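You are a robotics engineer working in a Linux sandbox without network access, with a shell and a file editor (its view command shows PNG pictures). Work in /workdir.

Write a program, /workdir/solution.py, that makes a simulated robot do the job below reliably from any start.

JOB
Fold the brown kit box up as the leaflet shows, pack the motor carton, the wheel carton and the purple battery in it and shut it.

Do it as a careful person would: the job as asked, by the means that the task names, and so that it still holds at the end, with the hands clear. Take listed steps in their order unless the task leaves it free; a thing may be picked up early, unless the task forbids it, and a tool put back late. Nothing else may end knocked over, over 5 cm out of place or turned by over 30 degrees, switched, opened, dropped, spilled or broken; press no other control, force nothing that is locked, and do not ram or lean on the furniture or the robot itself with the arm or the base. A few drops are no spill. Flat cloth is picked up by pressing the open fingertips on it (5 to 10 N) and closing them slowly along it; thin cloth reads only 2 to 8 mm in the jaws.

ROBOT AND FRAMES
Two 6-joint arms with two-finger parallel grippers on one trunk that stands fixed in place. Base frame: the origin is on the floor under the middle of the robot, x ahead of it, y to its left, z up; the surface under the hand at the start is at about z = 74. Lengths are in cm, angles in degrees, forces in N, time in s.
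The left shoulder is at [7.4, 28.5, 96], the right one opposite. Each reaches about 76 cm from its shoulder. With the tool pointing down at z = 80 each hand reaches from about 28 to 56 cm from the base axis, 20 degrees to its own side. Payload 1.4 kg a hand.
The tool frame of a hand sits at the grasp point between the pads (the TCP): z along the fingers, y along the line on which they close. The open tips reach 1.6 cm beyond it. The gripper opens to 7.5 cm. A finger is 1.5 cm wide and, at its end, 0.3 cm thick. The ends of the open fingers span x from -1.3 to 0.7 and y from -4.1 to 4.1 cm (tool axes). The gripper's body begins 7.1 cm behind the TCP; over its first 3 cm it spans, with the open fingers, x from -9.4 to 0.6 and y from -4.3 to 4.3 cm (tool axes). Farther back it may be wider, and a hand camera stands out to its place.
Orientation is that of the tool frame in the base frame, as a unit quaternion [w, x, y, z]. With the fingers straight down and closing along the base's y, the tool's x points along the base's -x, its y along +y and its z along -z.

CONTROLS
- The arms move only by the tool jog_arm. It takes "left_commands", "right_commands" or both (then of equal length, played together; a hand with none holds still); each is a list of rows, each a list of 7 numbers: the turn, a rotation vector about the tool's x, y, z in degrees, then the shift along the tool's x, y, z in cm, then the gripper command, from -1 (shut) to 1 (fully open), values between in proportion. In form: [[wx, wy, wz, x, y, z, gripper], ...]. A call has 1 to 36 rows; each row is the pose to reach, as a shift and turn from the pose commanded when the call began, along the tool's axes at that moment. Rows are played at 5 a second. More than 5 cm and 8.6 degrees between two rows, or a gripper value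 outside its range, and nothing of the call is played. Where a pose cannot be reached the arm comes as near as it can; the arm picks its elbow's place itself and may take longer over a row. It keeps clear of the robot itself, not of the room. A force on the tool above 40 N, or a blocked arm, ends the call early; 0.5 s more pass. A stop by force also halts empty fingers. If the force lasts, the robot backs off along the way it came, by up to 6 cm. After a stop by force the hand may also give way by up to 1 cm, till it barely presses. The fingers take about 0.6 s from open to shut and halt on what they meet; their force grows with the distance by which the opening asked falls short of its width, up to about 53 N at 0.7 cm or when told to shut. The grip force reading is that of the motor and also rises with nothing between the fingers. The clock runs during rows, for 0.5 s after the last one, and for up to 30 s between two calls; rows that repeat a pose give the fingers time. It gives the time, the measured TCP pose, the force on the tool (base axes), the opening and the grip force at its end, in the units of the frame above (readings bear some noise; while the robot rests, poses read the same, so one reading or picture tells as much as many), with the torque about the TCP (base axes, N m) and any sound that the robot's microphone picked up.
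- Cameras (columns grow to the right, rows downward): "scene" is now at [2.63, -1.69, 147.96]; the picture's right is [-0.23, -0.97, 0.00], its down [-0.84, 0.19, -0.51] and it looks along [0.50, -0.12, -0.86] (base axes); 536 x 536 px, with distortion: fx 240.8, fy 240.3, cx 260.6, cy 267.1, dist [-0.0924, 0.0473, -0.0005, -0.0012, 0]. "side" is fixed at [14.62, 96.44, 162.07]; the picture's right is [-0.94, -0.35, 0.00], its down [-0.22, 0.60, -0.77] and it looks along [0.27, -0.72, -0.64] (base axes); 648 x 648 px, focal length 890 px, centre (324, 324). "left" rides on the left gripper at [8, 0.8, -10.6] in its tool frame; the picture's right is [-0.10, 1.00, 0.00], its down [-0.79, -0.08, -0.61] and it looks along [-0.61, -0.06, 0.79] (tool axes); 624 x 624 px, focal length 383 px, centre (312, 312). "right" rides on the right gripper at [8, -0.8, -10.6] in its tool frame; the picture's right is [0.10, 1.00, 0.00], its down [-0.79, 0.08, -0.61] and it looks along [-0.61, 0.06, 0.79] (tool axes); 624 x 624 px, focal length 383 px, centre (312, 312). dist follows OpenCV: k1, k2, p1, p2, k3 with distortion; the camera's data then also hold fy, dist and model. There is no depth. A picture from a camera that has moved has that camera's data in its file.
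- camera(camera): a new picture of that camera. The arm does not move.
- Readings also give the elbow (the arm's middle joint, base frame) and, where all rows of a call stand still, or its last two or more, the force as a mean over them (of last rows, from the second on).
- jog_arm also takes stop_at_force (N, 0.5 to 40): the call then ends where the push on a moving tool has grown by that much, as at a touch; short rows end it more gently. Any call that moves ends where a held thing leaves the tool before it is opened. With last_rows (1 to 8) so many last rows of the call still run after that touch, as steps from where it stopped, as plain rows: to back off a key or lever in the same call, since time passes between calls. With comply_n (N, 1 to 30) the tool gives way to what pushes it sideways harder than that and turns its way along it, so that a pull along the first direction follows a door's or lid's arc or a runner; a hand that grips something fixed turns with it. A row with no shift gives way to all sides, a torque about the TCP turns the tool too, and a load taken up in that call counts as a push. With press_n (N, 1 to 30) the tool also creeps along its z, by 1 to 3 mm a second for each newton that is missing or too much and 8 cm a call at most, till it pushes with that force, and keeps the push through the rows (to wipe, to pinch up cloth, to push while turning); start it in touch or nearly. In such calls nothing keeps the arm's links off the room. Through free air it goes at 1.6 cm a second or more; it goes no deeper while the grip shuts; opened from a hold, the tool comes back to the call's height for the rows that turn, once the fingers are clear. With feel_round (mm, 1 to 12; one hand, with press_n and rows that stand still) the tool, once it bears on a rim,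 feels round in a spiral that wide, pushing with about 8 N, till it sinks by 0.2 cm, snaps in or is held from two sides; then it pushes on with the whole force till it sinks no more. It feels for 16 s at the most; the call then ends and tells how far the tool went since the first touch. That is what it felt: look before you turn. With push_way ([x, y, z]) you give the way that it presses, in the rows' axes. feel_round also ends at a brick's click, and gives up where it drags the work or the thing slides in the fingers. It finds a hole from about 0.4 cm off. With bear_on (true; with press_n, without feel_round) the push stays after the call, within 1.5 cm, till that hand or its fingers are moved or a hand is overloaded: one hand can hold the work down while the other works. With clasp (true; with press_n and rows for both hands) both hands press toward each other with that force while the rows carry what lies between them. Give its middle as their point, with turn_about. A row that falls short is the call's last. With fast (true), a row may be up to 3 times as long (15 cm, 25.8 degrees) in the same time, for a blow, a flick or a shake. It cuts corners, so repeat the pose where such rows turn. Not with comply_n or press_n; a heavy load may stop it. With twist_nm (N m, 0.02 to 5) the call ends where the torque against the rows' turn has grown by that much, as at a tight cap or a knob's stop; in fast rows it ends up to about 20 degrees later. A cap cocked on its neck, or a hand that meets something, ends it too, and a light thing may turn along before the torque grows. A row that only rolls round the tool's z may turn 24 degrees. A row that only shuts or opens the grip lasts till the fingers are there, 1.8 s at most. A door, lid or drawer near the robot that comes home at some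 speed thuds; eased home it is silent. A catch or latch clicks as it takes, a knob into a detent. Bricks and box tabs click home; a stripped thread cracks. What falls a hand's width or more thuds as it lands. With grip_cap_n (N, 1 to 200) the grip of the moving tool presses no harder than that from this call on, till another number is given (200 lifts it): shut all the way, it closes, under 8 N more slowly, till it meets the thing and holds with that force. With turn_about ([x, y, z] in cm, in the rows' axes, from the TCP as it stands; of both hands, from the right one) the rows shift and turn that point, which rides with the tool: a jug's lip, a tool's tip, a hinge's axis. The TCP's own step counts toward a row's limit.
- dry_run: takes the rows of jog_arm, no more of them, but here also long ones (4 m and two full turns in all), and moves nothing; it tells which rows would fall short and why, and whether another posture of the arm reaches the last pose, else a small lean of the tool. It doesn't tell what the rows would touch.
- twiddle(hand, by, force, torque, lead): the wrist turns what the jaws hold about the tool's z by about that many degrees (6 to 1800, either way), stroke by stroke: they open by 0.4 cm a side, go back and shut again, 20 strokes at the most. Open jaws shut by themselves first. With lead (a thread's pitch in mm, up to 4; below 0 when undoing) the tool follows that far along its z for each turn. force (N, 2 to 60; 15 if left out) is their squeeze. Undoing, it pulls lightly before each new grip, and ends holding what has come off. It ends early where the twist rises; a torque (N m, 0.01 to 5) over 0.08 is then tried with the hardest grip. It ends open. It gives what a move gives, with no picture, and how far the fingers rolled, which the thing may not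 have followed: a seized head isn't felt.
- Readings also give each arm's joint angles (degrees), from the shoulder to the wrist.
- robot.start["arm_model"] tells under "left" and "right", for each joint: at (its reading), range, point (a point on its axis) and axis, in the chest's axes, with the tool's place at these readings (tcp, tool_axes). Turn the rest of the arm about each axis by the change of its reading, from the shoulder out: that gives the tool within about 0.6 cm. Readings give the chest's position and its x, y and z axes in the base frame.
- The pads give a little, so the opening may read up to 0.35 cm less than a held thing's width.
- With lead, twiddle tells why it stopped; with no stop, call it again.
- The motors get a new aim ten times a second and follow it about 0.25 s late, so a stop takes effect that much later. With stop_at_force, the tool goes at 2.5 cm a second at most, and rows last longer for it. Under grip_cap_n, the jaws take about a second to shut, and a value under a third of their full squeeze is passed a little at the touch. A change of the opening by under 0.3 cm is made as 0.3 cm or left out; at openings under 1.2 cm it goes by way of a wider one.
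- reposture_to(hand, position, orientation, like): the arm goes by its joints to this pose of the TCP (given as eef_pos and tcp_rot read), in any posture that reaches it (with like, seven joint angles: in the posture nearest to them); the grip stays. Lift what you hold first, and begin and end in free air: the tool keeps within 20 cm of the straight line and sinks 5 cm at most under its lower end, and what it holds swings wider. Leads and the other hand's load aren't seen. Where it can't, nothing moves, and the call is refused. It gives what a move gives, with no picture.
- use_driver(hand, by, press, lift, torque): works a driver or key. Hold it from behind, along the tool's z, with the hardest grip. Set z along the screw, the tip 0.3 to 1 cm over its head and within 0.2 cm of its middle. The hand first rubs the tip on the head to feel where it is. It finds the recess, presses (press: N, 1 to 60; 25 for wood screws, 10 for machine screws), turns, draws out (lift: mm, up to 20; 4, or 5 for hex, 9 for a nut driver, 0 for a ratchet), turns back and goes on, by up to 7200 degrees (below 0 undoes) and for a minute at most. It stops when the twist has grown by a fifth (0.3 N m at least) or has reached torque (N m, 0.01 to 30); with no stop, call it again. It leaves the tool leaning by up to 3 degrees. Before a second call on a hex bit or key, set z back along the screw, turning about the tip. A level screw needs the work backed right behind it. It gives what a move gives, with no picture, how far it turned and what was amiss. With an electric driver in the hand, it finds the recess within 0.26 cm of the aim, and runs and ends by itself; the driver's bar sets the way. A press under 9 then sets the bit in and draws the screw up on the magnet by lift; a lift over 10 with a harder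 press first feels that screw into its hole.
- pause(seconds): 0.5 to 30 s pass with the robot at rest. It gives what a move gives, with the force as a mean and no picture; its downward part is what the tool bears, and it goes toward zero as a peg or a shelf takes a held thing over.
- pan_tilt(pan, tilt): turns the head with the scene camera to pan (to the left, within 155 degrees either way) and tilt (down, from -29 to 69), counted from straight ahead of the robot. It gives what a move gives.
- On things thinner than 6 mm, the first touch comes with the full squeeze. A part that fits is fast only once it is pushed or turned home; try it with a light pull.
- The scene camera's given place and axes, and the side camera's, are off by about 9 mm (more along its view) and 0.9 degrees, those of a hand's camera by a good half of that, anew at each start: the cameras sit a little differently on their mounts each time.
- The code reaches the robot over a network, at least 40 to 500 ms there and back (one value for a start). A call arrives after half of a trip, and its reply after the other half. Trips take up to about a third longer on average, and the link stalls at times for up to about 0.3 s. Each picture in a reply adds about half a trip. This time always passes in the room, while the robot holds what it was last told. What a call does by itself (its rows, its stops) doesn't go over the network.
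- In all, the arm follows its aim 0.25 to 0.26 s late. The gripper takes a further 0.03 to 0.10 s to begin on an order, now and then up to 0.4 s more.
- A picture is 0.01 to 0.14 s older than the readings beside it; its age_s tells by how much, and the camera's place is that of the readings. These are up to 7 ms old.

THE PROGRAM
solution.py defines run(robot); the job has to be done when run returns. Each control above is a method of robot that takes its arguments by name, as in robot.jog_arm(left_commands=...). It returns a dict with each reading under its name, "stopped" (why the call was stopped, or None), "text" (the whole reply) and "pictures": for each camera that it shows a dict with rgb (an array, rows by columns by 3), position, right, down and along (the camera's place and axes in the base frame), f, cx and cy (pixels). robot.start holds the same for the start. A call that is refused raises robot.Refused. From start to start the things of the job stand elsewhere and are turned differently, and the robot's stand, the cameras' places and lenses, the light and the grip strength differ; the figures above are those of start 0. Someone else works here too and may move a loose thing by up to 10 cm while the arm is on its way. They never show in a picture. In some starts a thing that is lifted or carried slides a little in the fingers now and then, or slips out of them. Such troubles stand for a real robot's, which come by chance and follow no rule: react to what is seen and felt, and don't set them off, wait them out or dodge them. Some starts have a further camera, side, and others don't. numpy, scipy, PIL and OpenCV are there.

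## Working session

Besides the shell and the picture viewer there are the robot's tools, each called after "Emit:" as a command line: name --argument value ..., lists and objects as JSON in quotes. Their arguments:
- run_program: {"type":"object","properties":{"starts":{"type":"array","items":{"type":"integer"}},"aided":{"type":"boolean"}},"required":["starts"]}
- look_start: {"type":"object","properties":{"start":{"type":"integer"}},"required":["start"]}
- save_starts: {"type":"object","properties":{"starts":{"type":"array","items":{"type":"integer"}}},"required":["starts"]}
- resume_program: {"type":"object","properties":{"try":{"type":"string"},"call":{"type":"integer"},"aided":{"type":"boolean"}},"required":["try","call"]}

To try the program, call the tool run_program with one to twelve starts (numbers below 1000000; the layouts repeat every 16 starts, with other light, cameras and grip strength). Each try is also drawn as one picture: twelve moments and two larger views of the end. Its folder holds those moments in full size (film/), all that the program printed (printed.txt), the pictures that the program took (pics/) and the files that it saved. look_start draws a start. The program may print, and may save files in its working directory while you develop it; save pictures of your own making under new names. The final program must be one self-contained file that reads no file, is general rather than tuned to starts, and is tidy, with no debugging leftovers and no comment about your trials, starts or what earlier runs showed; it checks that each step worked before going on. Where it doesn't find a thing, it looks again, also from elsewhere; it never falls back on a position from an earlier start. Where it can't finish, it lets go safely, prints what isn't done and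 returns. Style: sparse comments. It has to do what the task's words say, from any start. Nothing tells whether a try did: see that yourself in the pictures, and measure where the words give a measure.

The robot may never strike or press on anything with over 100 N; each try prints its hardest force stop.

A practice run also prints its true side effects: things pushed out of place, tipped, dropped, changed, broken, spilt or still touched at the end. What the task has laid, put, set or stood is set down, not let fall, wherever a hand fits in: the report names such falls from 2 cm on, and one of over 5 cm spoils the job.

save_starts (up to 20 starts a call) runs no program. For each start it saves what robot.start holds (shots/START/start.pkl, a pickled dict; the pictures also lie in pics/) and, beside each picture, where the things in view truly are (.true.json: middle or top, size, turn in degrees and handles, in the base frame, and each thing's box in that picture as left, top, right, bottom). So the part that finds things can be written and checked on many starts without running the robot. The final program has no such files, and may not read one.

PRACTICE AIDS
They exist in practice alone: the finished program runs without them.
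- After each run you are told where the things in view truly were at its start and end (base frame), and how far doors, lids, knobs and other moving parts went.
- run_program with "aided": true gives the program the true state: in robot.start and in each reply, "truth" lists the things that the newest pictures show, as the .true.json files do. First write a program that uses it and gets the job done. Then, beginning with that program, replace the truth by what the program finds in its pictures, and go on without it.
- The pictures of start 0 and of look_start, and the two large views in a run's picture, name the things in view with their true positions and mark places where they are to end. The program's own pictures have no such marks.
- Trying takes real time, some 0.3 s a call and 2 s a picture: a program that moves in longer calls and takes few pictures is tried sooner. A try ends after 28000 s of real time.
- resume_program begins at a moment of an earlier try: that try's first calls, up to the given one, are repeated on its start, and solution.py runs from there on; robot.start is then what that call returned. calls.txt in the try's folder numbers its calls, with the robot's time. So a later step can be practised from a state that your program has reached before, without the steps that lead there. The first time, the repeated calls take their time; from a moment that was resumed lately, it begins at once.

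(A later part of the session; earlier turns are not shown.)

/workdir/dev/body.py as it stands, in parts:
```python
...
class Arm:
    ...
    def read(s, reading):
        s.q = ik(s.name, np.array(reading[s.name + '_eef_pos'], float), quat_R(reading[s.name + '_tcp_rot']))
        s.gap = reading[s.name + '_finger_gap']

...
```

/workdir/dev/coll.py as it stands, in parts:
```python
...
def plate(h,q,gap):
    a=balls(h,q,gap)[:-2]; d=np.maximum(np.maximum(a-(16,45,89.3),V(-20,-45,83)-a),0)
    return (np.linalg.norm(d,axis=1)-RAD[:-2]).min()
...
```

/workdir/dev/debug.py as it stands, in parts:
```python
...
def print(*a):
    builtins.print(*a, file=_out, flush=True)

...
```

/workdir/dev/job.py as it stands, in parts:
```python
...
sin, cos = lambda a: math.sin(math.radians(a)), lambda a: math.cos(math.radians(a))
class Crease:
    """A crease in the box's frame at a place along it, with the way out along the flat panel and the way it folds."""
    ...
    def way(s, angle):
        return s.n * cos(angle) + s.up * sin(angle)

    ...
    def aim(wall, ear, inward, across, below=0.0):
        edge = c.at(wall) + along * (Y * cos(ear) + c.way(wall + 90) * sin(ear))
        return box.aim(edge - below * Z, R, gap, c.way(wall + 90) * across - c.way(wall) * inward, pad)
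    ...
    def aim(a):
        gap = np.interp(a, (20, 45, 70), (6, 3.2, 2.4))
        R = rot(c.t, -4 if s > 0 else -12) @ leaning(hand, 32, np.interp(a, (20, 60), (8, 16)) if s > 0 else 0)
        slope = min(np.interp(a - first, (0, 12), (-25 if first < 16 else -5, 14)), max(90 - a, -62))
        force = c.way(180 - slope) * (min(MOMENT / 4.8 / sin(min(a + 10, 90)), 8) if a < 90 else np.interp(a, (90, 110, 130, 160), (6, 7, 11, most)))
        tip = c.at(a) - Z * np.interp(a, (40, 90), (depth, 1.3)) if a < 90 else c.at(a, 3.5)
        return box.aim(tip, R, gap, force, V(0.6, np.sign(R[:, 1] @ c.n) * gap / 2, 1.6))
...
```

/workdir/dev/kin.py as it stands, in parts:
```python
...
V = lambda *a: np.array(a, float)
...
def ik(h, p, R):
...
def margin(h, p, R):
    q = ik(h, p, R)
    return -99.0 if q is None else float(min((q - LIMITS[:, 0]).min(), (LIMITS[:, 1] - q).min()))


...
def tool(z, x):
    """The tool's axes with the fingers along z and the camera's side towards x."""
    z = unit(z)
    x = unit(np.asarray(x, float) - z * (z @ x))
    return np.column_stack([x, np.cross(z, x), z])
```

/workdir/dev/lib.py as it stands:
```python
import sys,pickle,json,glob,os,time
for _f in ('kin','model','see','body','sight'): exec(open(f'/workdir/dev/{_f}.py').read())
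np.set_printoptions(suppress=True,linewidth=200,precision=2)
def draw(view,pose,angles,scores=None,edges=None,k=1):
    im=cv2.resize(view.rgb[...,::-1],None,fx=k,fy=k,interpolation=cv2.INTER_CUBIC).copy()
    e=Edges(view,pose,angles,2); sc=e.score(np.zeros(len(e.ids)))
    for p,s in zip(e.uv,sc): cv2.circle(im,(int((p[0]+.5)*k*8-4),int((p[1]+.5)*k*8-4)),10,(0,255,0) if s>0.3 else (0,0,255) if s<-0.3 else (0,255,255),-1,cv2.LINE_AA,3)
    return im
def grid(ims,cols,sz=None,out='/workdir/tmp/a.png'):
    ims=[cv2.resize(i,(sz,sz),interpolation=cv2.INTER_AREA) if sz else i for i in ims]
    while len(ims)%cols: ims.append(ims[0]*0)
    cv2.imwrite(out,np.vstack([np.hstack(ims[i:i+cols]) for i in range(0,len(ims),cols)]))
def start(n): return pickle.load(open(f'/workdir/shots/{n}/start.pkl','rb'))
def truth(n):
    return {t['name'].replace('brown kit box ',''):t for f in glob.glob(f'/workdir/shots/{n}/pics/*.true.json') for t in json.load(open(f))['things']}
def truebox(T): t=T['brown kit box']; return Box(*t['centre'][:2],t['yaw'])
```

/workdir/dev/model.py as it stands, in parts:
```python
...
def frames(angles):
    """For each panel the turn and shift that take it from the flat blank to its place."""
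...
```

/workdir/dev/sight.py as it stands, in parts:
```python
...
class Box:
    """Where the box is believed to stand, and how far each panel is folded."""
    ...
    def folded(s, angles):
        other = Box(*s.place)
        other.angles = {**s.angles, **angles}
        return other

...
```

```bash
cd /workdir && cat dev/coll.py && cat > tmp/w1.py <<'E'
exec(open('/workdir/dev/lib.py').read()); exec(open('/workdir/dev/job.py').read())
sys.path.insert(0,'/workdir/dev'); import coll
def grip(box,side,beta,a,tau,lid=0):
    b=box.folded({'back wall':beta,'lid':lid}); c=Crease(b,side+' lid wing',25.8,3.95); d=frames(b.angles)['lid'][0]@Y
    return box.aim(c.o+c.way(a)*2.3,tool(-(d*cos(tau)+c.way(a)*sin(tau)),-c.way(a)),0,(0,0,0),V(.6,0,1.6))
for x,y in ((38,9),(44,12)):
  for yaw in (0,15,30,45):
    box=Box(x,y,yaw); out=f'{x},{y} yaw {yaw:2}'
    for side in ('left','right'):
      out+=' || '+side
      for beta in (52,70,88):
        ok=[]
        for a in range(0,171,5):
            g=grip(box,side,beta,a,15); m=margin('left',g.tcp,g.R)
            if m>5 and coll.plate('left',ik('left',g.tcp,g.R),0)>1: ok.append(a)
        out+=f' b{beta}:'+(f'{ok[0]}-{ok[-1]}'+('*' if len(ok)!=(ok[-1]-ok[0])//5+1 else '') if ok else 'none')
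    print(out)
E
python3 tmp/w1.py
```

```text
import numpy as np
from kin import *
_S=[('t',(0,0,0.5),1.0,1),('t',(-1.5,0,-3),1.8,1),('t',(-6,0,-6),2,1),('t',(-1,0,-6),2,1),('t',(-4.4,0,-9),4.5,0),('t',(-4.4,0,-13),3.5,0),('t',(8,0,-11),3,0),('t',(3,0,-11),2,0),('t',(7,0,-14),2,0),
   ('4',(7.4,0,0),3.7,0),('4',(7.4,0,5.5),4.0,0),('4',(0,2,0),4.1,0),('4',(0,-2,0),4.1,0),('4',(3.5,0,4),3.7,0),('f',(-6,0,0),3,0),('f',(-12,0,0),3,0),('f',(-18,0,0),3,0),('f',(-24.5,0,-6),4.5,0)]
_S=[(k,c,r,sg*f) for k,c,r,f in _S for sg in ((1,-1) if f else (1,))]
RAD=np.array([s[2] for s in _S])
def balls(h,q,gap):
    p,R,(sh,el,j4,w,R4)=fk(h,q,True); R3=R4@rot(Y,-q[3])
    return np.array([p+R@(V(*c)+Y*f*gap/2) if k=='t' else j4+R4@V(*c) if k=='4' else j4+R3@V(*c) for k,c,_,f in _S])
def apart(ql,qr,gl,gr):
    a,b=balls('left',ql,gl),balls('right',qr,gr)
    return (np.linalg.norm(a[:,None]-b[None],axis=2)-RAD[:,None]-RAD[None]).min()
def plate(h,q,gap):
    a=balls(h,q,gap)[:-2]; d=np.maximum(np.maximum(a-(16,45,89.3),V(-20,-45,83)-a),0)
    return (np.linalg.norm(d,axis=1)-RAD[:-2]).min()
def floor(h,q,gap):
    return (balls(h,q,gap)[4:,2]-RAD[4:]).min()-74
38,9 yaw  0 || left b52:65-170 b70:40-170 b88:20-170 || right b52:70-115 b70:80-130 b88:100-140
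38,9 yaw 15 || left b52:30-170 b70:5-170 b88:0-170 || right b52:30-130 b70:60-145 b88:105-155
38,9 yaw 30 || left b52:25-170 b70:0-170 b88:0-170 || right b52:0-150 b70:0-160 b88:105-170
38,9 yaw 45 || left b52:55-170 b70:0-170 b88:0-170 || right b52:0-170 b70:0-170 b88:0-170*
44,12 yaw  0 || left b52:75-150 b70:50-160 b88:35-125 || right b52:90-110 b70:95-125 b88:110-135
44,12 yaw 15 || left b52:45-170 b70:25-170 b88:10-170* || right b52:65-125 b70:85-135 b88:115-145
44,12 yaw 30 || left b52:5-170 b70:0-170 b88:0-170* || right b52:0-145 b70:65-155 b88:115-165
44,12 yaw 45 || left b52:5-170 b70:0-170 b88:0-170* || right b52:0-165 b70:0-170 b88:120-170
```

```bash
cd /workdir && ls && ls dev && wc -l dev/{kin,model,see,body,sight,job,debug}.py && cat mk.py && cat dev/job.py
```

```text
dev
mk.py
pics
runs
shots
show.sh
solution.py
start0
tmp
an1.py
an2.py
base.py
base0.py
body.py
calls.py
coll.py
debug.py
e1.py
e10.py
e11.py
e12.py
e13.py
e14.py
e15.py
e16.py
e17.py
e18.py
e19.py
e2.py
e20.py
e21.py
e22.py
e23.py
e24.py
e25.py
e26.py
e27.py
e28.py
e29.py
e3.py
e30.py
e31.py
e32.py
e33.py
e34.py
e35.py
e36.py
e37.py
e38.py
e39.py
e4.py
e40.py
e41.py
e42.py
e43.py
e5.py
e6.py
e7.py
e8.py
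e9.py
geo.py
job.py
kin.py
kin_test.py
lib.py
mock.py
model.py
mont.py
see.py
sight.py
  102 dev/kin.py
   82 dev/model.py
  166 dev/see.py
  224 dev/body.py
  139 dev/sight.py
  254 dev/job.py
  123 dev/debug.py
 1090 total
#!/usr/bin/env python3
# mk.py exp.py [run checkpoint]
import sys, base64, zlib, glob, os, pickle
mods=[m for m in ('kin','model','see','body','sight','job','debug') if os.path.exists(f'/workdir/dev/{m}.py')]
s=''.join(open(f'/workdir/dev/{m}.py').read() for m in mods)+'\n\n'+open(f'/workdir/dev/{sys.argv[1]}.py').read()
if len(sys.argv)>2:
    d=glob.glob(f'/workdir/runs/{sys.argv[2]}*')[0]; k=sys.argv[3]; raw=open(f'{d}/cp_{k}.pkl','rb').read() if os.path.exists(f'{d}/cp_{k}.pkl') else pickle.load(open(f'{d}/cps.pkl','rb'))[int(k) if k.isdigit() else k]
    n=int(d.split('start')[1])
    s+=f'\nSAVED={base64.b64encode(zlib.compress(raw))!r}\nHAS_SIDE={os.path.exists(d+"/pics/000_side.png") or os.path.exists(f"/workdir/shots/{n}/pics/000_side.png")}\n'
    print('resume',os.path.basename(d),pickle.loads(raw)['calls'])
open('/workdir/solution.py','w').write(s)


OTHER = {'left': 'right', 'right': 'left'}
WORKER = {'left': 'right', 'right': 'left'}  # the hand that folds each side wall
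P = {}  #DEV
MOMENT = 22.0  # N cm at which a long crease yields
sin, cos = lambda a: math.sin(math.radians(a)), lambda a: math.cos(math.radians(a))


class Crease:
    """A crease in the box's frame at a place along it, with the way out along the flat panel and the way it folds."""
    def __init__(s, box, name, along, length):
        parent, hinge, _ = PANELS[name]
        R, t = frames(box.angles)[parent]
        n = V(*hinge[2:], 0)
        s.o = R @ (V(hinge[0], hinge[1], CARD / 2) + abs(np.cross(n, Z)) * along) + t
        s.n, s.up, s.length, s.name = R @ n, R @ Z, length, name
        s.t = np.cross(s.n, s.up)

    def way(s, angle):
        return s.n * cos(angle) + s.up * sin(angle)

    def at(s, angle, radius=None):
        """A point on the outer face of the panel, folded that far."""
        return s.o + s.way(angle) * (radius or s.length) - s.way(angle + 90) * CARD / 2


def leaning(hand, degrees, out=0):
    """The fingers lean away from the other hand and close across the box."""
    return tool(V(math.tan(math.radians(out)), -SIDE[hand] * math.tan(math.radians(degrees)), -1), SIDE[hand] * Y)


def home(body, box, *hands):
    """Takes the hands up to where their cameras overlook the box."""
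    body.swing(**{h: box.aim((-4, 17 * SIDE[h] + 2, 20), tool(V(0.1, 0, -1), V(-0.4, SIDE[h], 0)), OPEN) for h in hands or HANDS})


def drag(body, box, goal):
    stages = [Box(*(box.place + (goal - box.place) * t)) for t in np.linspace(0, 1, 5)]
    paths = {}
    for h, v in (('left', 18), ('right', -8)):
        points = [b.at(0, v, CARD) for b in stages]
        pull = 7 * (0.5 * unit(points[-1] - points[0]) - Z)
        a, b = (Aim(p, tool(V(0.1, -0.25 * SIDE[h], -1), -X)) for p in (points[0], points[-1]))
        paths[h] = [a.shifted(3 * Z), a, a.but(F=-7 * Z), *(a.but(p=p, F=pull) for p in points), b.but(F=pull), b.but(F=-7 * Z), b, b.shifted(4 * Z)]
    body.swing(**{h: p[0] for h, p in paths.items()})
    body.go(**{h: p[1:] for h, p in paths.items()}, step=1)
    box.move(*goal)


def holder(box, hand, u, v, lean=40, turn=0, gap=4.0):
    """The aim that sets a hand on the card and presses it down lightly."""
    return box.aim((u, v, CARD), rot(Z, turn) @ leaning(hand, lean), gap, -9 * Z, V(0.6, 0, 1.6))


def push(body, hand, aims, hold, press=18, **options):
    """One hand goes through the aims while the other holds the card down against it; both end with a light load."""
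    held = [hold.but(F=-press * Z - a.F * (0.6, 0.6, 0)) for a in aims[:-1]]
    body.go(**{hand: aims, OTHER[hand]: held + [hold]}, **options)


def land(body, hand, aims, hold):
    """Brings one hand down through the aims and sets the other on the card."""
    body.swing(**{hand: aims[0].eased(5 * Z), OTHER[hand]: hold.eased(5 * Z)})
    body.go(**{hand: aims, OTHER[hand]: [hold.eased(), hold]}, step=1.2)


def leave(body, rise=6):
    body.go(**{h: [a.aim.eased(), a.aim.eased(rise * Z)] for h, a in body.arm.items()}, step=1.5)


def start_far_side(body, box, along=2.9):
    """Starts the far wall's crease by pushing on the edge of its back ear: bent up, the ear is a lever."""
    c, gap = Crease(box, 'right side', 8.33, 4.55), 5.0
    R = rot(c.t, -8) @ leaning('left', 32)
    pad = V(0.6, np.sign(R[:, 1] @ c.n) * gap / 2, 1.6)

    def aim(wall, ear, inward, across, below=0.0):
        edge = c.at(wall) + along * (Y * cos(ear) + c.way(wall + 90) * sin(ear))
        return box.aim(edge - below * Z, R, gap, c.way(wall + 90) * across - c.way(wall) * inward, pad)
    hold = holder(box, 'right', -6.5, 7.3 + along, 35, -40)
    out = box.R @ c.n
    beside = aim(0, 0, 0, -2).shifted(0.6 * out)
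    engage = [aim(0, 0, 4, -4)] + [aim(0, 0, 8, -5)] * 3 + [aim(0, 0, 8, -1)]
    land(body, 'left', [beside.eased(Z), beside], hold)
    state(body, box, 'landed', 'left')  #DEV
    if box.angles['right back ear'] < 12:
        push(body, 'left', engage + [aim(3, 7, 7, 1), aim(8, 24, 6, 2), aim(10, 50, 5, 2), aim(10, 50, 0, 0).shifted(Z)], hold, step=0.7)
        state(body, box, 'ear', 'left')  #DEV
        body.go(left=[aim(10, 50, 0, 0).shifted(2 * out + Z), beside.eased(Z + 0.3 * out), beside], step=1.2)
        state(body, box, 'again', 'left')  #DEV
    sweep = [aim(wall, ear, 9.5, 2.2, 0.5) for wall, ear in ((6, 20), (12, 32), (20, 42), (30, 45), (45, 45), (45, 45))]
    push(body, 'left', engage + sweep + [aim(35, 45, 0, 0).shifted(out)], hold, step=0.6)
    state(body, box, 'start', 'left')  #DEV
    body.go(left=aim(25, 45, 0, 0).shifted(2.5 * out))
    leave(body)


def raise_side(body, box, side, top=100, most=11):
    """Sweeps a started side wall up with a pad against its edge, and on with the fingertip on its face."""
    hand, name = WORKER[side], side + ' side'
    s = SIDE[hand]
    c = Crease(box, name, 2.5 * s, 4.8)
    first = box.angles[name]
    depth = min(c.at(first)[2], 1.3)

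    def aim(a):
        gap = np.interp(a, (20, 45, 70), (6, 3.2, 2.4))
        R = rot(c.t, -4 if s > 0 else -12) @ leaning(hand, 32, np.interp(a, (20, 60), (8, 16)) if s > 0 else 0)
        slope = min(np.interp(a - first, (0, 12), (-25 if first < 16 else -5, 14)), max(90 - a, -62))
        force = c.way(180 - slope) * (min(MOMENT / 4.8 / sin(min(a + 10, 90)), 8) if a < 90 else np.interp(a, (90, 110, 130, 160), (6, 7, 11, most)))
        tip = c.at(a) - Z * np.interp(a, (40, 90), (depth, 1.3)) if a < 90 else c.at(a, 3.5)
        return box.aim(tip, R, gap, force, V(0.6, np.sign(R[:, 1] @ c.n) * gap / 2, 1.6))
    hold = holder(box, OTHER[hand], -5 * s, -2.2 * s, 38, -25 if s > 0 else -5)
    beside = aim(first).eased(0.7 * box.R @ c.n)
    land(body, hand, [beside.shifted(Z), beside], hold)
    angles = np.r_[first, first, np.arange(first, 45, 4), np.arange(max(first + 5, 50), top, 10), top, top, top]
    push(body, hand, [aim(a) for a in angles] + [aim(top - 15).eased()], hold, step=0.9)
    state(body, box, 'sweep', hand)  #DEV
    body.go(**{hand: [aim(a).eased() for a in np.linspace(top - 15, 0.55 * top - 8, 4)]})
    leave(body)


def wall_grip(box, side, angle, v=7.9, lean=22, tilt=0.0):
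    """The left hand shut on a side wall, with the floor tilted up about the near crease."""
    wall, near = Crease(box, side + ' side', v, 4.8), Crease(box, 'left side', v, 4.8)
    foot = near.o + rot(wall.t, tilt) @ (wall.o - near.o)
    return box.aim(foot + wall.way(angle) * 2.3, rot(wall.t, angle - 90) @ leaning('left', lean), 0, -2 * Z, V(0.6, 0, 1.6))


def take_wall(body, box, side, angle, **where):
    grip, out = wall_grip(box, side, angle, **where), 4.8 * cos(box.angles[side + ' side'])
    around = grip.eased((out / 2 - 2.3 * cos(angle) - 0.2) * box.R @ Crease(box, side + ' side', 0, 0).n).but(gap=abs(out) + 3.5)
    body.swing(left=around.shifted(6 * Z))
    body.go(left=around, step=1)
    body.go(left=grip.but(gap=1.6), rows=6)
    for _ in range(4):
        body.go(left=grip, hold=2)
        if body.arm['left'].gap < 0.4:
            break
    state(body, box, 'pinched', 'left')  #DEV
    return grip


def let_go(body, hand, gap=3.0):
    aim = body.arm[hand].aim.eased()
    body.go(**{hand: [aim, aim.but(gap=gap), aim.but(gap=gap), aim.but(gap=gap).shifted(-6 * aim.R[:, 2])]}, rows=2)


def start_near_side(body, box, tilt=70):
    """Holds the near wall on the table and swings the rest of the blank up about its crease."""
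    hold = box.aim((-10.9, -3, CARD), leaning('right', 20, 12), 0, -15 * Z, V(0.6, 0, 1.6))
    take_wall(body, box, 'right', 90)
    body.swing(right=hold.eased(5 * Z))
    body.go(right=[hold.eased(), hold.but(F=-9 * Z)], step=1.2)
    swing = [wall_grip(box, 'right', 90 + t / 3, tilt=t).eased() for t in np.linspace(0, tilt, 8)]
    body.go(left=swing, right=hold, hold=4)
    state(body, box, 'tilted', *HANDS)  #DEV
    body.go(left=swing[:2:-1], right=hold)
    body.go(right=[hold.eased(), hold.eased(V(-2, -3, 5))], step=1.2)
    body.go(left=swing[2::-1])
    state(body, box, 'down', *HANDS)  #DEV


def overfold_far_side(body, box, top=145):
    """Folds the far wall well past upright; the grip across the ear's crease keeps the ear flat."""
    body.go(left=[wall_grip(box, 'right', a).but(F=-6 * Z) for a in np.linspace(95, top, 6)], hold=5)
    state(body, box, 'over', 'left')  #DEV
    body.go(left=[wall_grip(box, 'right', a) for a in (120, 100, 80)], rows=2)
    let_go(body, 'left')


def swing_ear(body, box, name, top=168):
    """Swings an ear in over the floor with a shut hand, well past square so that it stays there."""
    hand = 'right' if 'front' in name else 'left'
    first = box.angles[name]
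    c = Crease(box, name, 0, 4.2)
    c.o = c.o + c.t * (2.0 - c.o[2]) / c.t[2]
    R = leaning(hand, 31)

    def aim(a, push=1.5, clear=0.0):
        towards = c.way(a + 90)
        reach = max((R @ V(x, y, 0)) @ towards for x in (0.6, -1.6) for y in (0.6, -0.6))
        return box.aim(c.at(a) - towards * (reach + clear), R, 0, towards * push, V(0, 0, 1.6))
    beside = aim(first, 0, 2.0)
    body.swing(**{hand: beside.shifted(7 * Z)})
    body.go(**{hand: beside}, step=1.2)
    body.go(**{hand: [aim(a) for a in np.r_[np.arange(first, top, 12), top, top, top]]}, step=1.2)
    state(body, box, 'ear', hand)  #DEV
    body.go(**{hand: [aim(a, 0) for a in np.linspace(top, 75, 5)] + [aim(75, 0).shifted(7 * Z)]}, step=1.5)


def fold_front_ear(body, box, side):
    take_wall(body, box, side, 82, v=5.5, lean=32)
    swing_ear(body, box.folded({side + ' side': 82}), side + ' front ear')
    let_go(body, 'left')


def start_front(body, box, tilt=38):
    """Holds the front wall on the table and swings the rest of the box up about its crease."""
    hold = box.aim((2, -12.0, CARD), leaning('right', 36, 6), 0, -13 * Z, V(0.6, 0, 1.6))
    grip = take_wall(body, box, 'right', 90, v=5.5, lean=36)
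    body.swing(right=hold.eased(8 * Z))
    body.go(right=[hold.eased(), hold.but(F=-9 * Z)], step=1.2)
    swing = [grip.eased().about(box.at(0, -8.65, 0), box.R @ X, t) for t in np.linspace(0, tilt, 6)]
    body.go(left=swing, right=hold, hold=3)
    state(body, box, 'tilted', *HANDS)  #DEV
    body.go(left=swing[:2:-1], right=hold)
    body.go(right=[hold.eased(), hold.eased(V(0, -5, 8))], step=1.2)
    body.go(left=swing[2::-1] + [grip])
    state(body, box, 'down', *HANDS)  #DEV
    let_go(body, 'left')


def on_flap(box, wall, top, inner, radius, force=0.0, slope=None, room=None, lean=20):
    """The right hand's inner fingertip on the inner wall; with room, the outer one stands that far from the front wall."""
    c = Crease(box.folded({'front wall': wall, 'wall top': top}), 'inner wall', 0, 4.45)
    front, total = Crease(box, 'front wall', 0, 4.8), wall + top + inner
    R = rot(X, lean) @ tool(V(0.04, 0, -1), -X)
    across = R[:, 1] * np.sign(R[1, 1])
    facing = inner + max(80 - total, 0)
    tip = c.at(inner) - (4.45 - radius) * c.way(facing)
    normal = front.way(wall + 90)
    gap = 0.0 if room is None else np.clip(((tip - front.at(wall)) @ normal + room) / (across @ normal), 0, OPEN)
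    along = c.way(facing + 90) if slope is None else Y * cos(slope) + Z * sin(slope)
    return box.aim(tip, R, gap, along * force, V(-0.2, np.sign(R[1, 1]) * (gap / 2 + 0.3 * (total < 160)), 1.6))


def roll_front(body, box):
    """Pushes the front wall upright, rolls the inner wall over the ears, and squeezes the two till the tabs click."""
    wall, top, inner = (box.angles[n] for n in ('front wall', 'wall top', 'inner wall'))
    hold = holder(box, 'left', 0, 3, 38, 0)
    beside = on_flap(box, wall, top, inner, 2.7).shifted(-2 * box.R @ Y)
    land(body, 'right', [beside.eased(2 * Z), beside], hold)
    up = [on_flap(box, a, top + 3, inner + 3, 2.3, 3, room=np.interp(a, (35, 85), (0, 5)) if a > 35 else None) for a in np.arange(wall, 86, 10)]
    over = [on_flap(box, 91, a, 8, 2.2, 4.5, -a * 1.05, 4.6 - a / 25) for a in (10, 25, 40, 55) if a > top]
    down = [on_flap(box, 91, *row) for row in (
        (70, 9, 2.3, 5.5, -72, 1.8), (85, 10, 2.4, 6.5, -80, 0.9), (92, 22, 2.6, 7, -80, 0.3), (94, 32, 2.8, 7, -75, 0.1, 15),
        (96, 42, 3.3, 6, -70, 0, 8), (96, 52, 4.2, 5, -70, 0, 3))]
    if P.get('pics'):  #DEV
        for k, part in enumerate([up + over] + [[d] for d in down]):  #DEV
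            push(body, 'right', part + part[-1:] * 2, hold, step=0.6); state(body, box, 'roll', 'right')  #DEV
        peek(body, box)  #DEV
    else: push(body, 'right', up + over + down + down[-1:] * 2, hold, step=0.6)
    shut = box.aim((0, -8.3, 0.5), tool(V(0.04, 0, -1), -X), 0, V(0, 0, -2), V(-0.2, 0, 1.6))
    body.go(right=shut.shifted(0.9 * box.R @ Y).but(gap=2.8, F=-4 * Z), rows=3, hold=2)
    state(body, box, 'low', 'right')  #DEV
    body.go(right=shut, rows=4, hold=3)
    state(body, box, 'shut', 'right')  #DEV
    body.go(right=shut.but(F=-14 * Z), hold=4, grip_cap_n=6)
    state(body, box, 'seat', 'right')  #DEV
    if P.get('pics'): peek(body, box)  #DEV
    body.go(right=[shut.eased(), shut.eased().but(gap=OPEN), shut.eased(11 * Z).but(gap=OPEN)], rows=3, grip_cap_n=200)
    leave(body)
```

```bash
cd /workdir && cat dev/body.py && cat dev/debug.py
```

```text
TABLE = 74.0
OPEN = 7.5
TIP = V(0, 0, 1.6)
SLACK = V(0.26, 1.25, 0.76, 0.71, 0.70, 0.63)  # degrees that friction keeps each joint short of its command
STIFF = V(80, 80, 80, 10, 10, 10)  # N m per radian
FLEX = 0.1  # share of a joint's give under load that its reading does not show


class Trouble(Exception):
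    pass


class Aim:
    """A true pose of the tool, given by the place p of its point `at`, with the opening and the force to exert there."""
    def __init__(s, p, R, gap=0.0, F=(0, 0, 0), at=TIP):
        s.p, s.R, s.gap, s.F, s.at = np.array(p, float), R, gap, np.array(F, float), np.array(at, float)

    @property
    def tcp(s):
        return s.p - s.R @ s.at

    def but(s, **changes):
        return Aim(**{**vars(s), **changes})

    def on(s, at):
        return s.but(p=s.tcp + s.R @ at, at=at)

    def shifted(s, *d):
        return s.but(p=s.p + np.ravel(d))

    def eased(s, shift=0.0):
        return s.but(p=s.p + shift, F=np.zeros(3))

    def about(s, point, axis, degrees):
        turn = rot(axis, degrees)
        return s.but(p=point + turn @ (s.p - point), R=turn @ s.R)

    def towards(s, other, t):
        mix = lambda a, b: a + (b - a) * t
        return Aim(mix(s.p, other.p), s.R @ turned(rotvec(s.R.T @ other.R) * t), mix(s.gap, other.gap), mix(s.F, other.F), mix(s.at, other.at))


class Arm:
    """One arm, with the measured errors of its joints and of its camera's mount."""
    def __init__(s, name, reading):
        s.name = name
        s.offset, s.mount = np.zeros(6), np.zeros(6)
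        s.slack, s.sag, s.lags = SLACK.copy(), np.zeros(6), []
        s.read(reading)
        s.rest()

    def read(s, reading):
        s.q = ik(s.name, np.array(reading[s.name + '_eef_pos'], float), quat_R(reading[s.name + '_tcp_rot']))
        s.gap = reading[s.name + '_finger_gap']

    def rest(s):
        s.sent, s.way = s.q, np.zeros(6)
        s.aim = Aim(*fk(s.name, s.q + s.offset), s.gap, at=np.zeros(3)).on(TIP)

    def strain(s):
        """Degrees by which the load keeps each joint from its command."""
        return s.sent + s.sag - s.q - s.way * s.slack

    def pose(s):
        return fk(s.name, s.q + s.offset - FLEX * s.strain())

    def place(s, at=None):
        p, R = s.pose()
        return p + R @ (s.aim.at if at is None else at)

    def joints(s, aim):
        q = ik(s.name, aim.tcp, aim.R)
        return None if q is None else q - s.offset

    def room(s, aim):
        """Degrees left to the nearest joint limit."""
        q = s.joints(aim)
        return -99.0 if q is None else min((q - LIMITS[:, 0]).min(), (LIMITS[:, 1] - q).min())

    def reachable(s, aim):
        """The aim, with the fingers tipped away from the shoulder as far as the joints need it."""
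        across = np.cross(aim.p - (6, 30 * SIDE[s.name], 0), Z)
        for tip in range(0, 25):
            tipped = aim.but(R=rot(across, tip) @ aim.R)
            if s.room(tipped) > 4:
                return tipped
        return aim

    def levers(s, q, at):
        J = jacobian(s.name, q + s.offset)
        return 0.573 * J[:3].T + np.cross(J[3:].T, fk(s.name, q + s.offset)[1] @ at / 100)

    def commands(s, aims):
        """Joint commands that reach the aims against friction and press with their force."""
        before, way, out = s.joints(s.aim), s.way, []
        for aim in aims:
            if s.room(aim) < 1.0:
                raise Trouble(f'the {s.name} hand cannot reach {aim.p.round(1)}')
            q = s.joints(aim)
            way, before = np.clip(way + (q - before) / 0.15, -1, 1), q
            push = np.degrees(s.levers(q, aim.at) @ aim.F / STIFF) * (1 + FLEX) if aim.F.any() else 0
            out.append((np.clip(q + way * s.slack - s.sag + push, LIMITS[:, 0] + 0.3, LIMITS[:, 1] - 0.3), way, aim))
        return out

    def learn(s):
        """Refits friction and sag from where the arm has come to rest in free air."""
        s.lags.append((s.way, s.q - s.sent + s.way * SLACK))
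        way, lag = map(np.array, zip(*s.lags[-30:]))
        for j in range(6):
            A = np.c_[-way[:, j], np.ones(len(way))] * (abs(way[:, j, None]) > 0.9)
            more, s.sag[j] = np.linalg.solve(A.T @ A + np.diag([0.7, 1.5]), A.T @ lag[:, j])
            s.slack[j] = SLACK[j] + more

    def force(s):
        """The force exerted at the aim's point, from the joints' springs less their friction."""
        torque = STIFF * np.radians(s.strain())
        w = 1 / (STIFF * np.radians(s.slack))
        return np.linalg.lstsq(s.levers(s.q, s.aim.at) * w[:, None], torque * w, rcond=None)[0]

    def camera(s, q, eye, offset=None, mount=None):
        p, R = fk(s.name, q + (s.offset if offset is None else offset))
        mount = s.mount if mount is None else mount
        return p + R @ (eye[0] + mount[:3]), R @ turned(mount[3:]) @ eye[1]


class Body:
    def __init__(s, robot):
        s.robot = robot
        s.arm = {h: Arm(h, robot.start) for h in HANDS}

    def call(s, control, **arguments):
        try:
            reply = getattr(s.robot, control)(**arguments)
        except s.robot.Refused as why:
            raise Trouble(f'{control} was refused: {why}')
        for arm in s.arm.values():
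            if arm.name + '_eef_pos' in reply:
                arm.read(reply)
        return reply

    def settle(s, hand, aim):
        """Goes to the aim through free air, and so learns the commanded pose anew."""
        arm = s.arm[hand]
        before, arm.sent = arm.q, arm.joints(aim)
        p, R = fk(hand, arm.sent)
        s.call('reposture_to', hand=hand, position=p.tolist(), orientation=R_quat(R))
        arm.way = np.clip((arm.sent - before) / SLACK, -1, 1)
        arm.aim = Aim(*arm.pose(), arm.aim.gap, at=np.zeros(3)).on(TIP)

    def recover(s):
        """Draws both hands back from whatever they touch."""
        rows = {h + '_commands': [[0, 0, 0, 0, 0, -back, min(a.gap + 1.5, OPEN) / 3.75 - 1] for back in (0, 0, 2, 4, 6)] for h, a in s.arm.items()}
        s.call('jog_arm', **rows)
        for h, arm in s.arm.items():
            arm.rest()
            s.settle(h, arm.aim.shifted(0, 2 * SIDE[h], 5))

    def go(s, step=2.0, turn=4.5, rows=1, hold=0, by_joints=False, **options):
        """Moves the named hands together through an aim or a list of aims each."""
        goals = {h: options.pop(h) for h in HANDS if h in options}
        goals = {h: [s.arm[h].aim, *map(s.arm[h].reachable, g if isinstance(g, list) else [g])] for h, g in goals.items()}
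        paths = {h: [] for h in goals}
        for k in range(max(map(len, goals.values())) - 1):
            legs = {h: (g[min(k, len(g) - 1)], g[min(k + 1, len(g) - 1)]) for h, g in goals.items()}
            n = max(max(np.linalg.norm(b.tcp - a.tcp) / step, np.linalg.norm(rotvec(a.R.T @ b.R)) / turn,
                        np.linalg.norm(b.F - a.F) / 2.5, rows) for a, b in legs.values())
            for h, (a, b) in legs.items():
                shares = np.linspace(0, 1, math.ceil(n) + 1)[1:]
                if by_joints:
                    q0, q1 = ik(h, a.tcp, a.R), ik(h, b.tcp, b.R)
                    if q1 is None:
                        raise Trouble(f'the {h} hand cannot reach {b.p.round(1)}')
                    paths[h] += [Aim(*fk(h, q0 + (q1 - q0) * t), b.gap, at=np.zeros(3)).on(b.at) for t in shares]
                else:
                    paths[h] += [a.towards(b, t) for t in shares]
        return s.play({h: p + p[-1:] * hold for h, p in paths.items()}, **options)

    def play(s, paths, carrying=False, **options):
        """Plays the aims row by row. Card sliding between the fingers ends a call, but only counts as a loss when carrying."""
        hands = list(paths)
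        now, plan = [(s.arm[h].sent,) for h in hands], []
        for k, row in enumerate(zip(*[s.arm[h].commands(paths[h]) for h in hands])):
            poses = [(fk(h, a[0]), fk(h, b[0])) for h, a, b in zip(hands, now, row)]
            n = math.ceil(max(max(np.linalg.norm(a[0] - b[0]) / 4.6, np.linalg.norm(rotvec(a[1].T @ b[1])) / 8.0, 1) for a, b in poses))
            plan += [(k, [(a[0] + (b[0] - a[0]) * (i + 1) / n, *b[1:]) for a, b in zip(now, row)]) for i in range(n)]
            now = row
        size = math.ceil(len(plan) / math.ceil(len(plan) / 36))
        for first in range(0, len(plan), size):
            numbers, part = zip(*plan[first:first + size])
            commands = {}
            for k, h in enumerate(hands):
                p0, R0 = fk(h, s.arm[h].sent)
                rows = [(*fk(h, row[k][0]), row[k][2].gap) for row in part]
                commands[h + '_commands'] = [[*rotvec(R0.T @ R).tolist(), *(R0.T @ (p - p0)).tolist(), float(np.clip(gap / 3.75 - 1, -1, 1))]
                                             for p, R, gap in rows]
            reply = s.call('jog_arm', **commands, **options)
            for h, last in zip(hands, part[-1]):
                s.arm[h].sent, s.arm[h].way, s.arm[h].aim = last
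            if reply['stopped'] or 'out of reach' in reply['text']:
                for h in hands:
                    s.arm[h].rest()
                row = re.search(r'row (\d+)', reply['stopped'] or '')
                if carrying or not row or 'left the tool' not in reply['stopped']:
                    raise Trouble(reply['stopped'] or 'a move fell short')
                done = numbers[min(int(row.group(1)), len(part)) - 1]
                return s.play({h: p[done + 1:] or p[-1:] for h, p in paths.items()}, **options)
        return reply

    def swing(s, **goals):
        s.go(step=3.0, turn=5.5, hold=2, by_joints=True, **goals)
        for h in goals:
            s.arm[h].learn()

    def view(s, camera):
        view = View(s.call('camera', camera=camera)['pictures'][camera])
        view.arm = s.arm.get(camera)
        if view.arm:
            view.q = view.arm.q
            p, R = fk(camera, view.q)
            view.eye = R.T @ (view.p - p), R.T @ view.R
            view.p, view.R = view.arm.camera(view.q, view.eye)
        return cardish(view)


import builtins, pickle, time, base64, zlib, traceback
np.set_printoptions(suppress=True, linewidth=220, precision=2)
_out = open('out.txt', 'w')
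def print(*a):
    builtins.print(*a, file=_out, flush=True)

class D:
    T, fresh, log, pics, calls, clock, last, cps = {}, [], [], [], 0, 0.0, None, {}

def _note(r):
    for t in r.get('truth') or []:
        D.T[t['name'].replace('brown kit box ', '')] = t
    D.fresh = [t['name'].replace('brown kit box ', '') for t in r.get('truth') or []]
    if 'clock' in r: D.clock = r['clock']
    if 'left_eef_pos' in r: D.last = r

_call = Body.call
def _logged(s, control, **kw):
    r = _call(s, control, **kw)
    D.calls += 1
    _note(r)
    D.log.append((D.calls, control, {k: v for k, v in r.items() if k not in ('pictures', 'truth', 'text')}))
    if control == 'camera':
        D.pics.append(dict(call=D.calls, cam=kw['camera'], pic=r['pictures'][kw['camera']], truth=r.get('truth'), arms={h: dict(vars(a), aim=dict(vars(a.aim))) for h, a in s.arm.items()}))
    else:
        for line in r['text'].split('\n'):
            k = line.split(':')[0]
            if not (k.startswith(('left_', 'right_', 'chest', 'head', 'clock')) or 'joints allow' in k or 'so far' in k):
                print('   !!', D.calls, line)
    return r
Body.call = _logged

def true_box(box):
    t = D.T['brown kit box']
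    box.move(*t['centre'][:2], t['yaw'])
    for n in NAMES[1:]:
        if n in D.T and 'now' in D.T[n]: box.angles[n] = D.T[n]['now']

SHORT = {n: ''.join(w[0] for w in n.split()).upper() for n in NAMES}
SHORT.update({'lid': 'LID', 'lid flap': 'FLAP'})
def state(body, box, tag='', *hands):
    t = D.T.get('brown kit box')
    msg = f"[{D.calls} {D.clock:.0f}s] {tag}:"
    if t:
        d = box.local(V(*t['centre']))
        msg += f" box {d[0]:.1f} {d[1]:.1f} {d[2]:.1f} y{(t['yaw'] - box.place[2] + 180) % 360 - 180:.0f} t{t['tilt']:.0f} | " + ' '.join(f"{SHORT[n]} {D.T[n]['now']:.0f}" for n in D.fresh if n in SHORT and 'now' in D.T[n] and abs(D.T[n]['now']) > 0.5)
    f = lambda v: ','.join(f'{x:.1f}' for x in v)
    for h in hands:
        a = body.arm[h]
        msg += f" | {h[0]} {f(box.local(a.place()))} e {f((a.place() - a.aim.p) @ box.R)} F {','.join(f'{x:.0f}' for x in a.force() @ box.R)} g {a.gap:.1f}/{D.last[h + '_gripper_force']:.0f}"
    print(msg)
    D.cps[D.calls] = snapshot(body, box)

def snapshot(body, box):
    arms = {h: dict(vars(a), aim=dict(vars(a.aim))) for h, a in body.arm.items()}
    return pickle.dumps(dict(arms=arms, box=vars(box), calls=D.calls, T=D.T))

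def checkpoint(name, body, box):
    D.cps[name] = snapshot(body, box)
    print('checkpoint', name, 'call', D.calls)

def restore(robot):
    S = pickle.loads(zlib.decompress(base64.b64decode(SAVED)))
    body = Body.__new__(Body); body.robot = robot; body.arm = {}
    for h, d in S['arms'].items():
        a = body.arm[h] = Arm.__new__(Arm); vars(a).update(d); a.aim = Aim(**d['aim'])
    box = Box(0, 0, 0); vars(box).update(S['box'])
    D.calls, D.T = S['calls'], S['T']
    if type(robot).__name__ == 'Mock': robot.resume(body, D.T)
    return body, box

def begin(robot):
    body = Body(robot)
    body.doubt = V(1.5, 1.5, 0.9)
    for h in HANDS:
        body.settle(h, PARKED[h])
    box = find_blank(body)
    state(body, box, 'scene')
    if D.T:
        true_box(box); body.doubt = V(0.03, 0.03, 0.1)
    if type(robot).__name__ != 'Mock': calibrate(body, box)
    for a in body.arm.values(): print(a.slack, a.sag)
    checkpoint('cal', body, box)
    return body, box

def run(robot):
    _note(robot.start)
    body = None
    try:
        body, box = restore(robot) if 'SAVED' in globals() else begin(robot)
        if type(robot).__name__ == 'Mock': robot.body, robot.box = body, box
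        exp(body, box)
    except Trouble as e:
        print('FAILED', e, [f'{f.name}:{f.lineno}' for f in traceback.extract_tb(e.__traceback__)][1:4])
        if body: 
            state(body, box, 'at failure', *HANDS)
            body.call('camera', camera='side' if 'side' in robot.start.get('pictures', {}) or globals().get('HAS_SIDE') else 'scene')
    finally:
        pickle.dump((D.log, D.pics), open('log.pkl', 'wb'))
        pickle.dump(D.cps, open('cps.pkl', 'wb'))


MOCK = lambda body: type(body.robot).__name__ == 'Mock'
def look(body, box, **fake):
    if MOCK(body):
        box.angles.update({k.replace('_', ' '): v for k, v in fake.items()}); return
    body.view('side' if globals().get('HAS_SIDE', True) else 'scene')
    state(body, box, 'look')
    true_box(box)
    D.cps[D.calls] = snapshot(body, box)

def attempt(body, box, f, *a, **k):
    try:
        f(body, box, *a, **k)
    except Trouble as e:
        print(f.__name__, a, e)
        if not MOCK(body):
            state(body, box, 'stop', *HANDS); body.recover()

def peek(body, box, tag='peek'):
    if not MOCK(body): body.view('side' if globals().get('HAS_SIDE', True) else 'scene'); state(body, box, tag)
```

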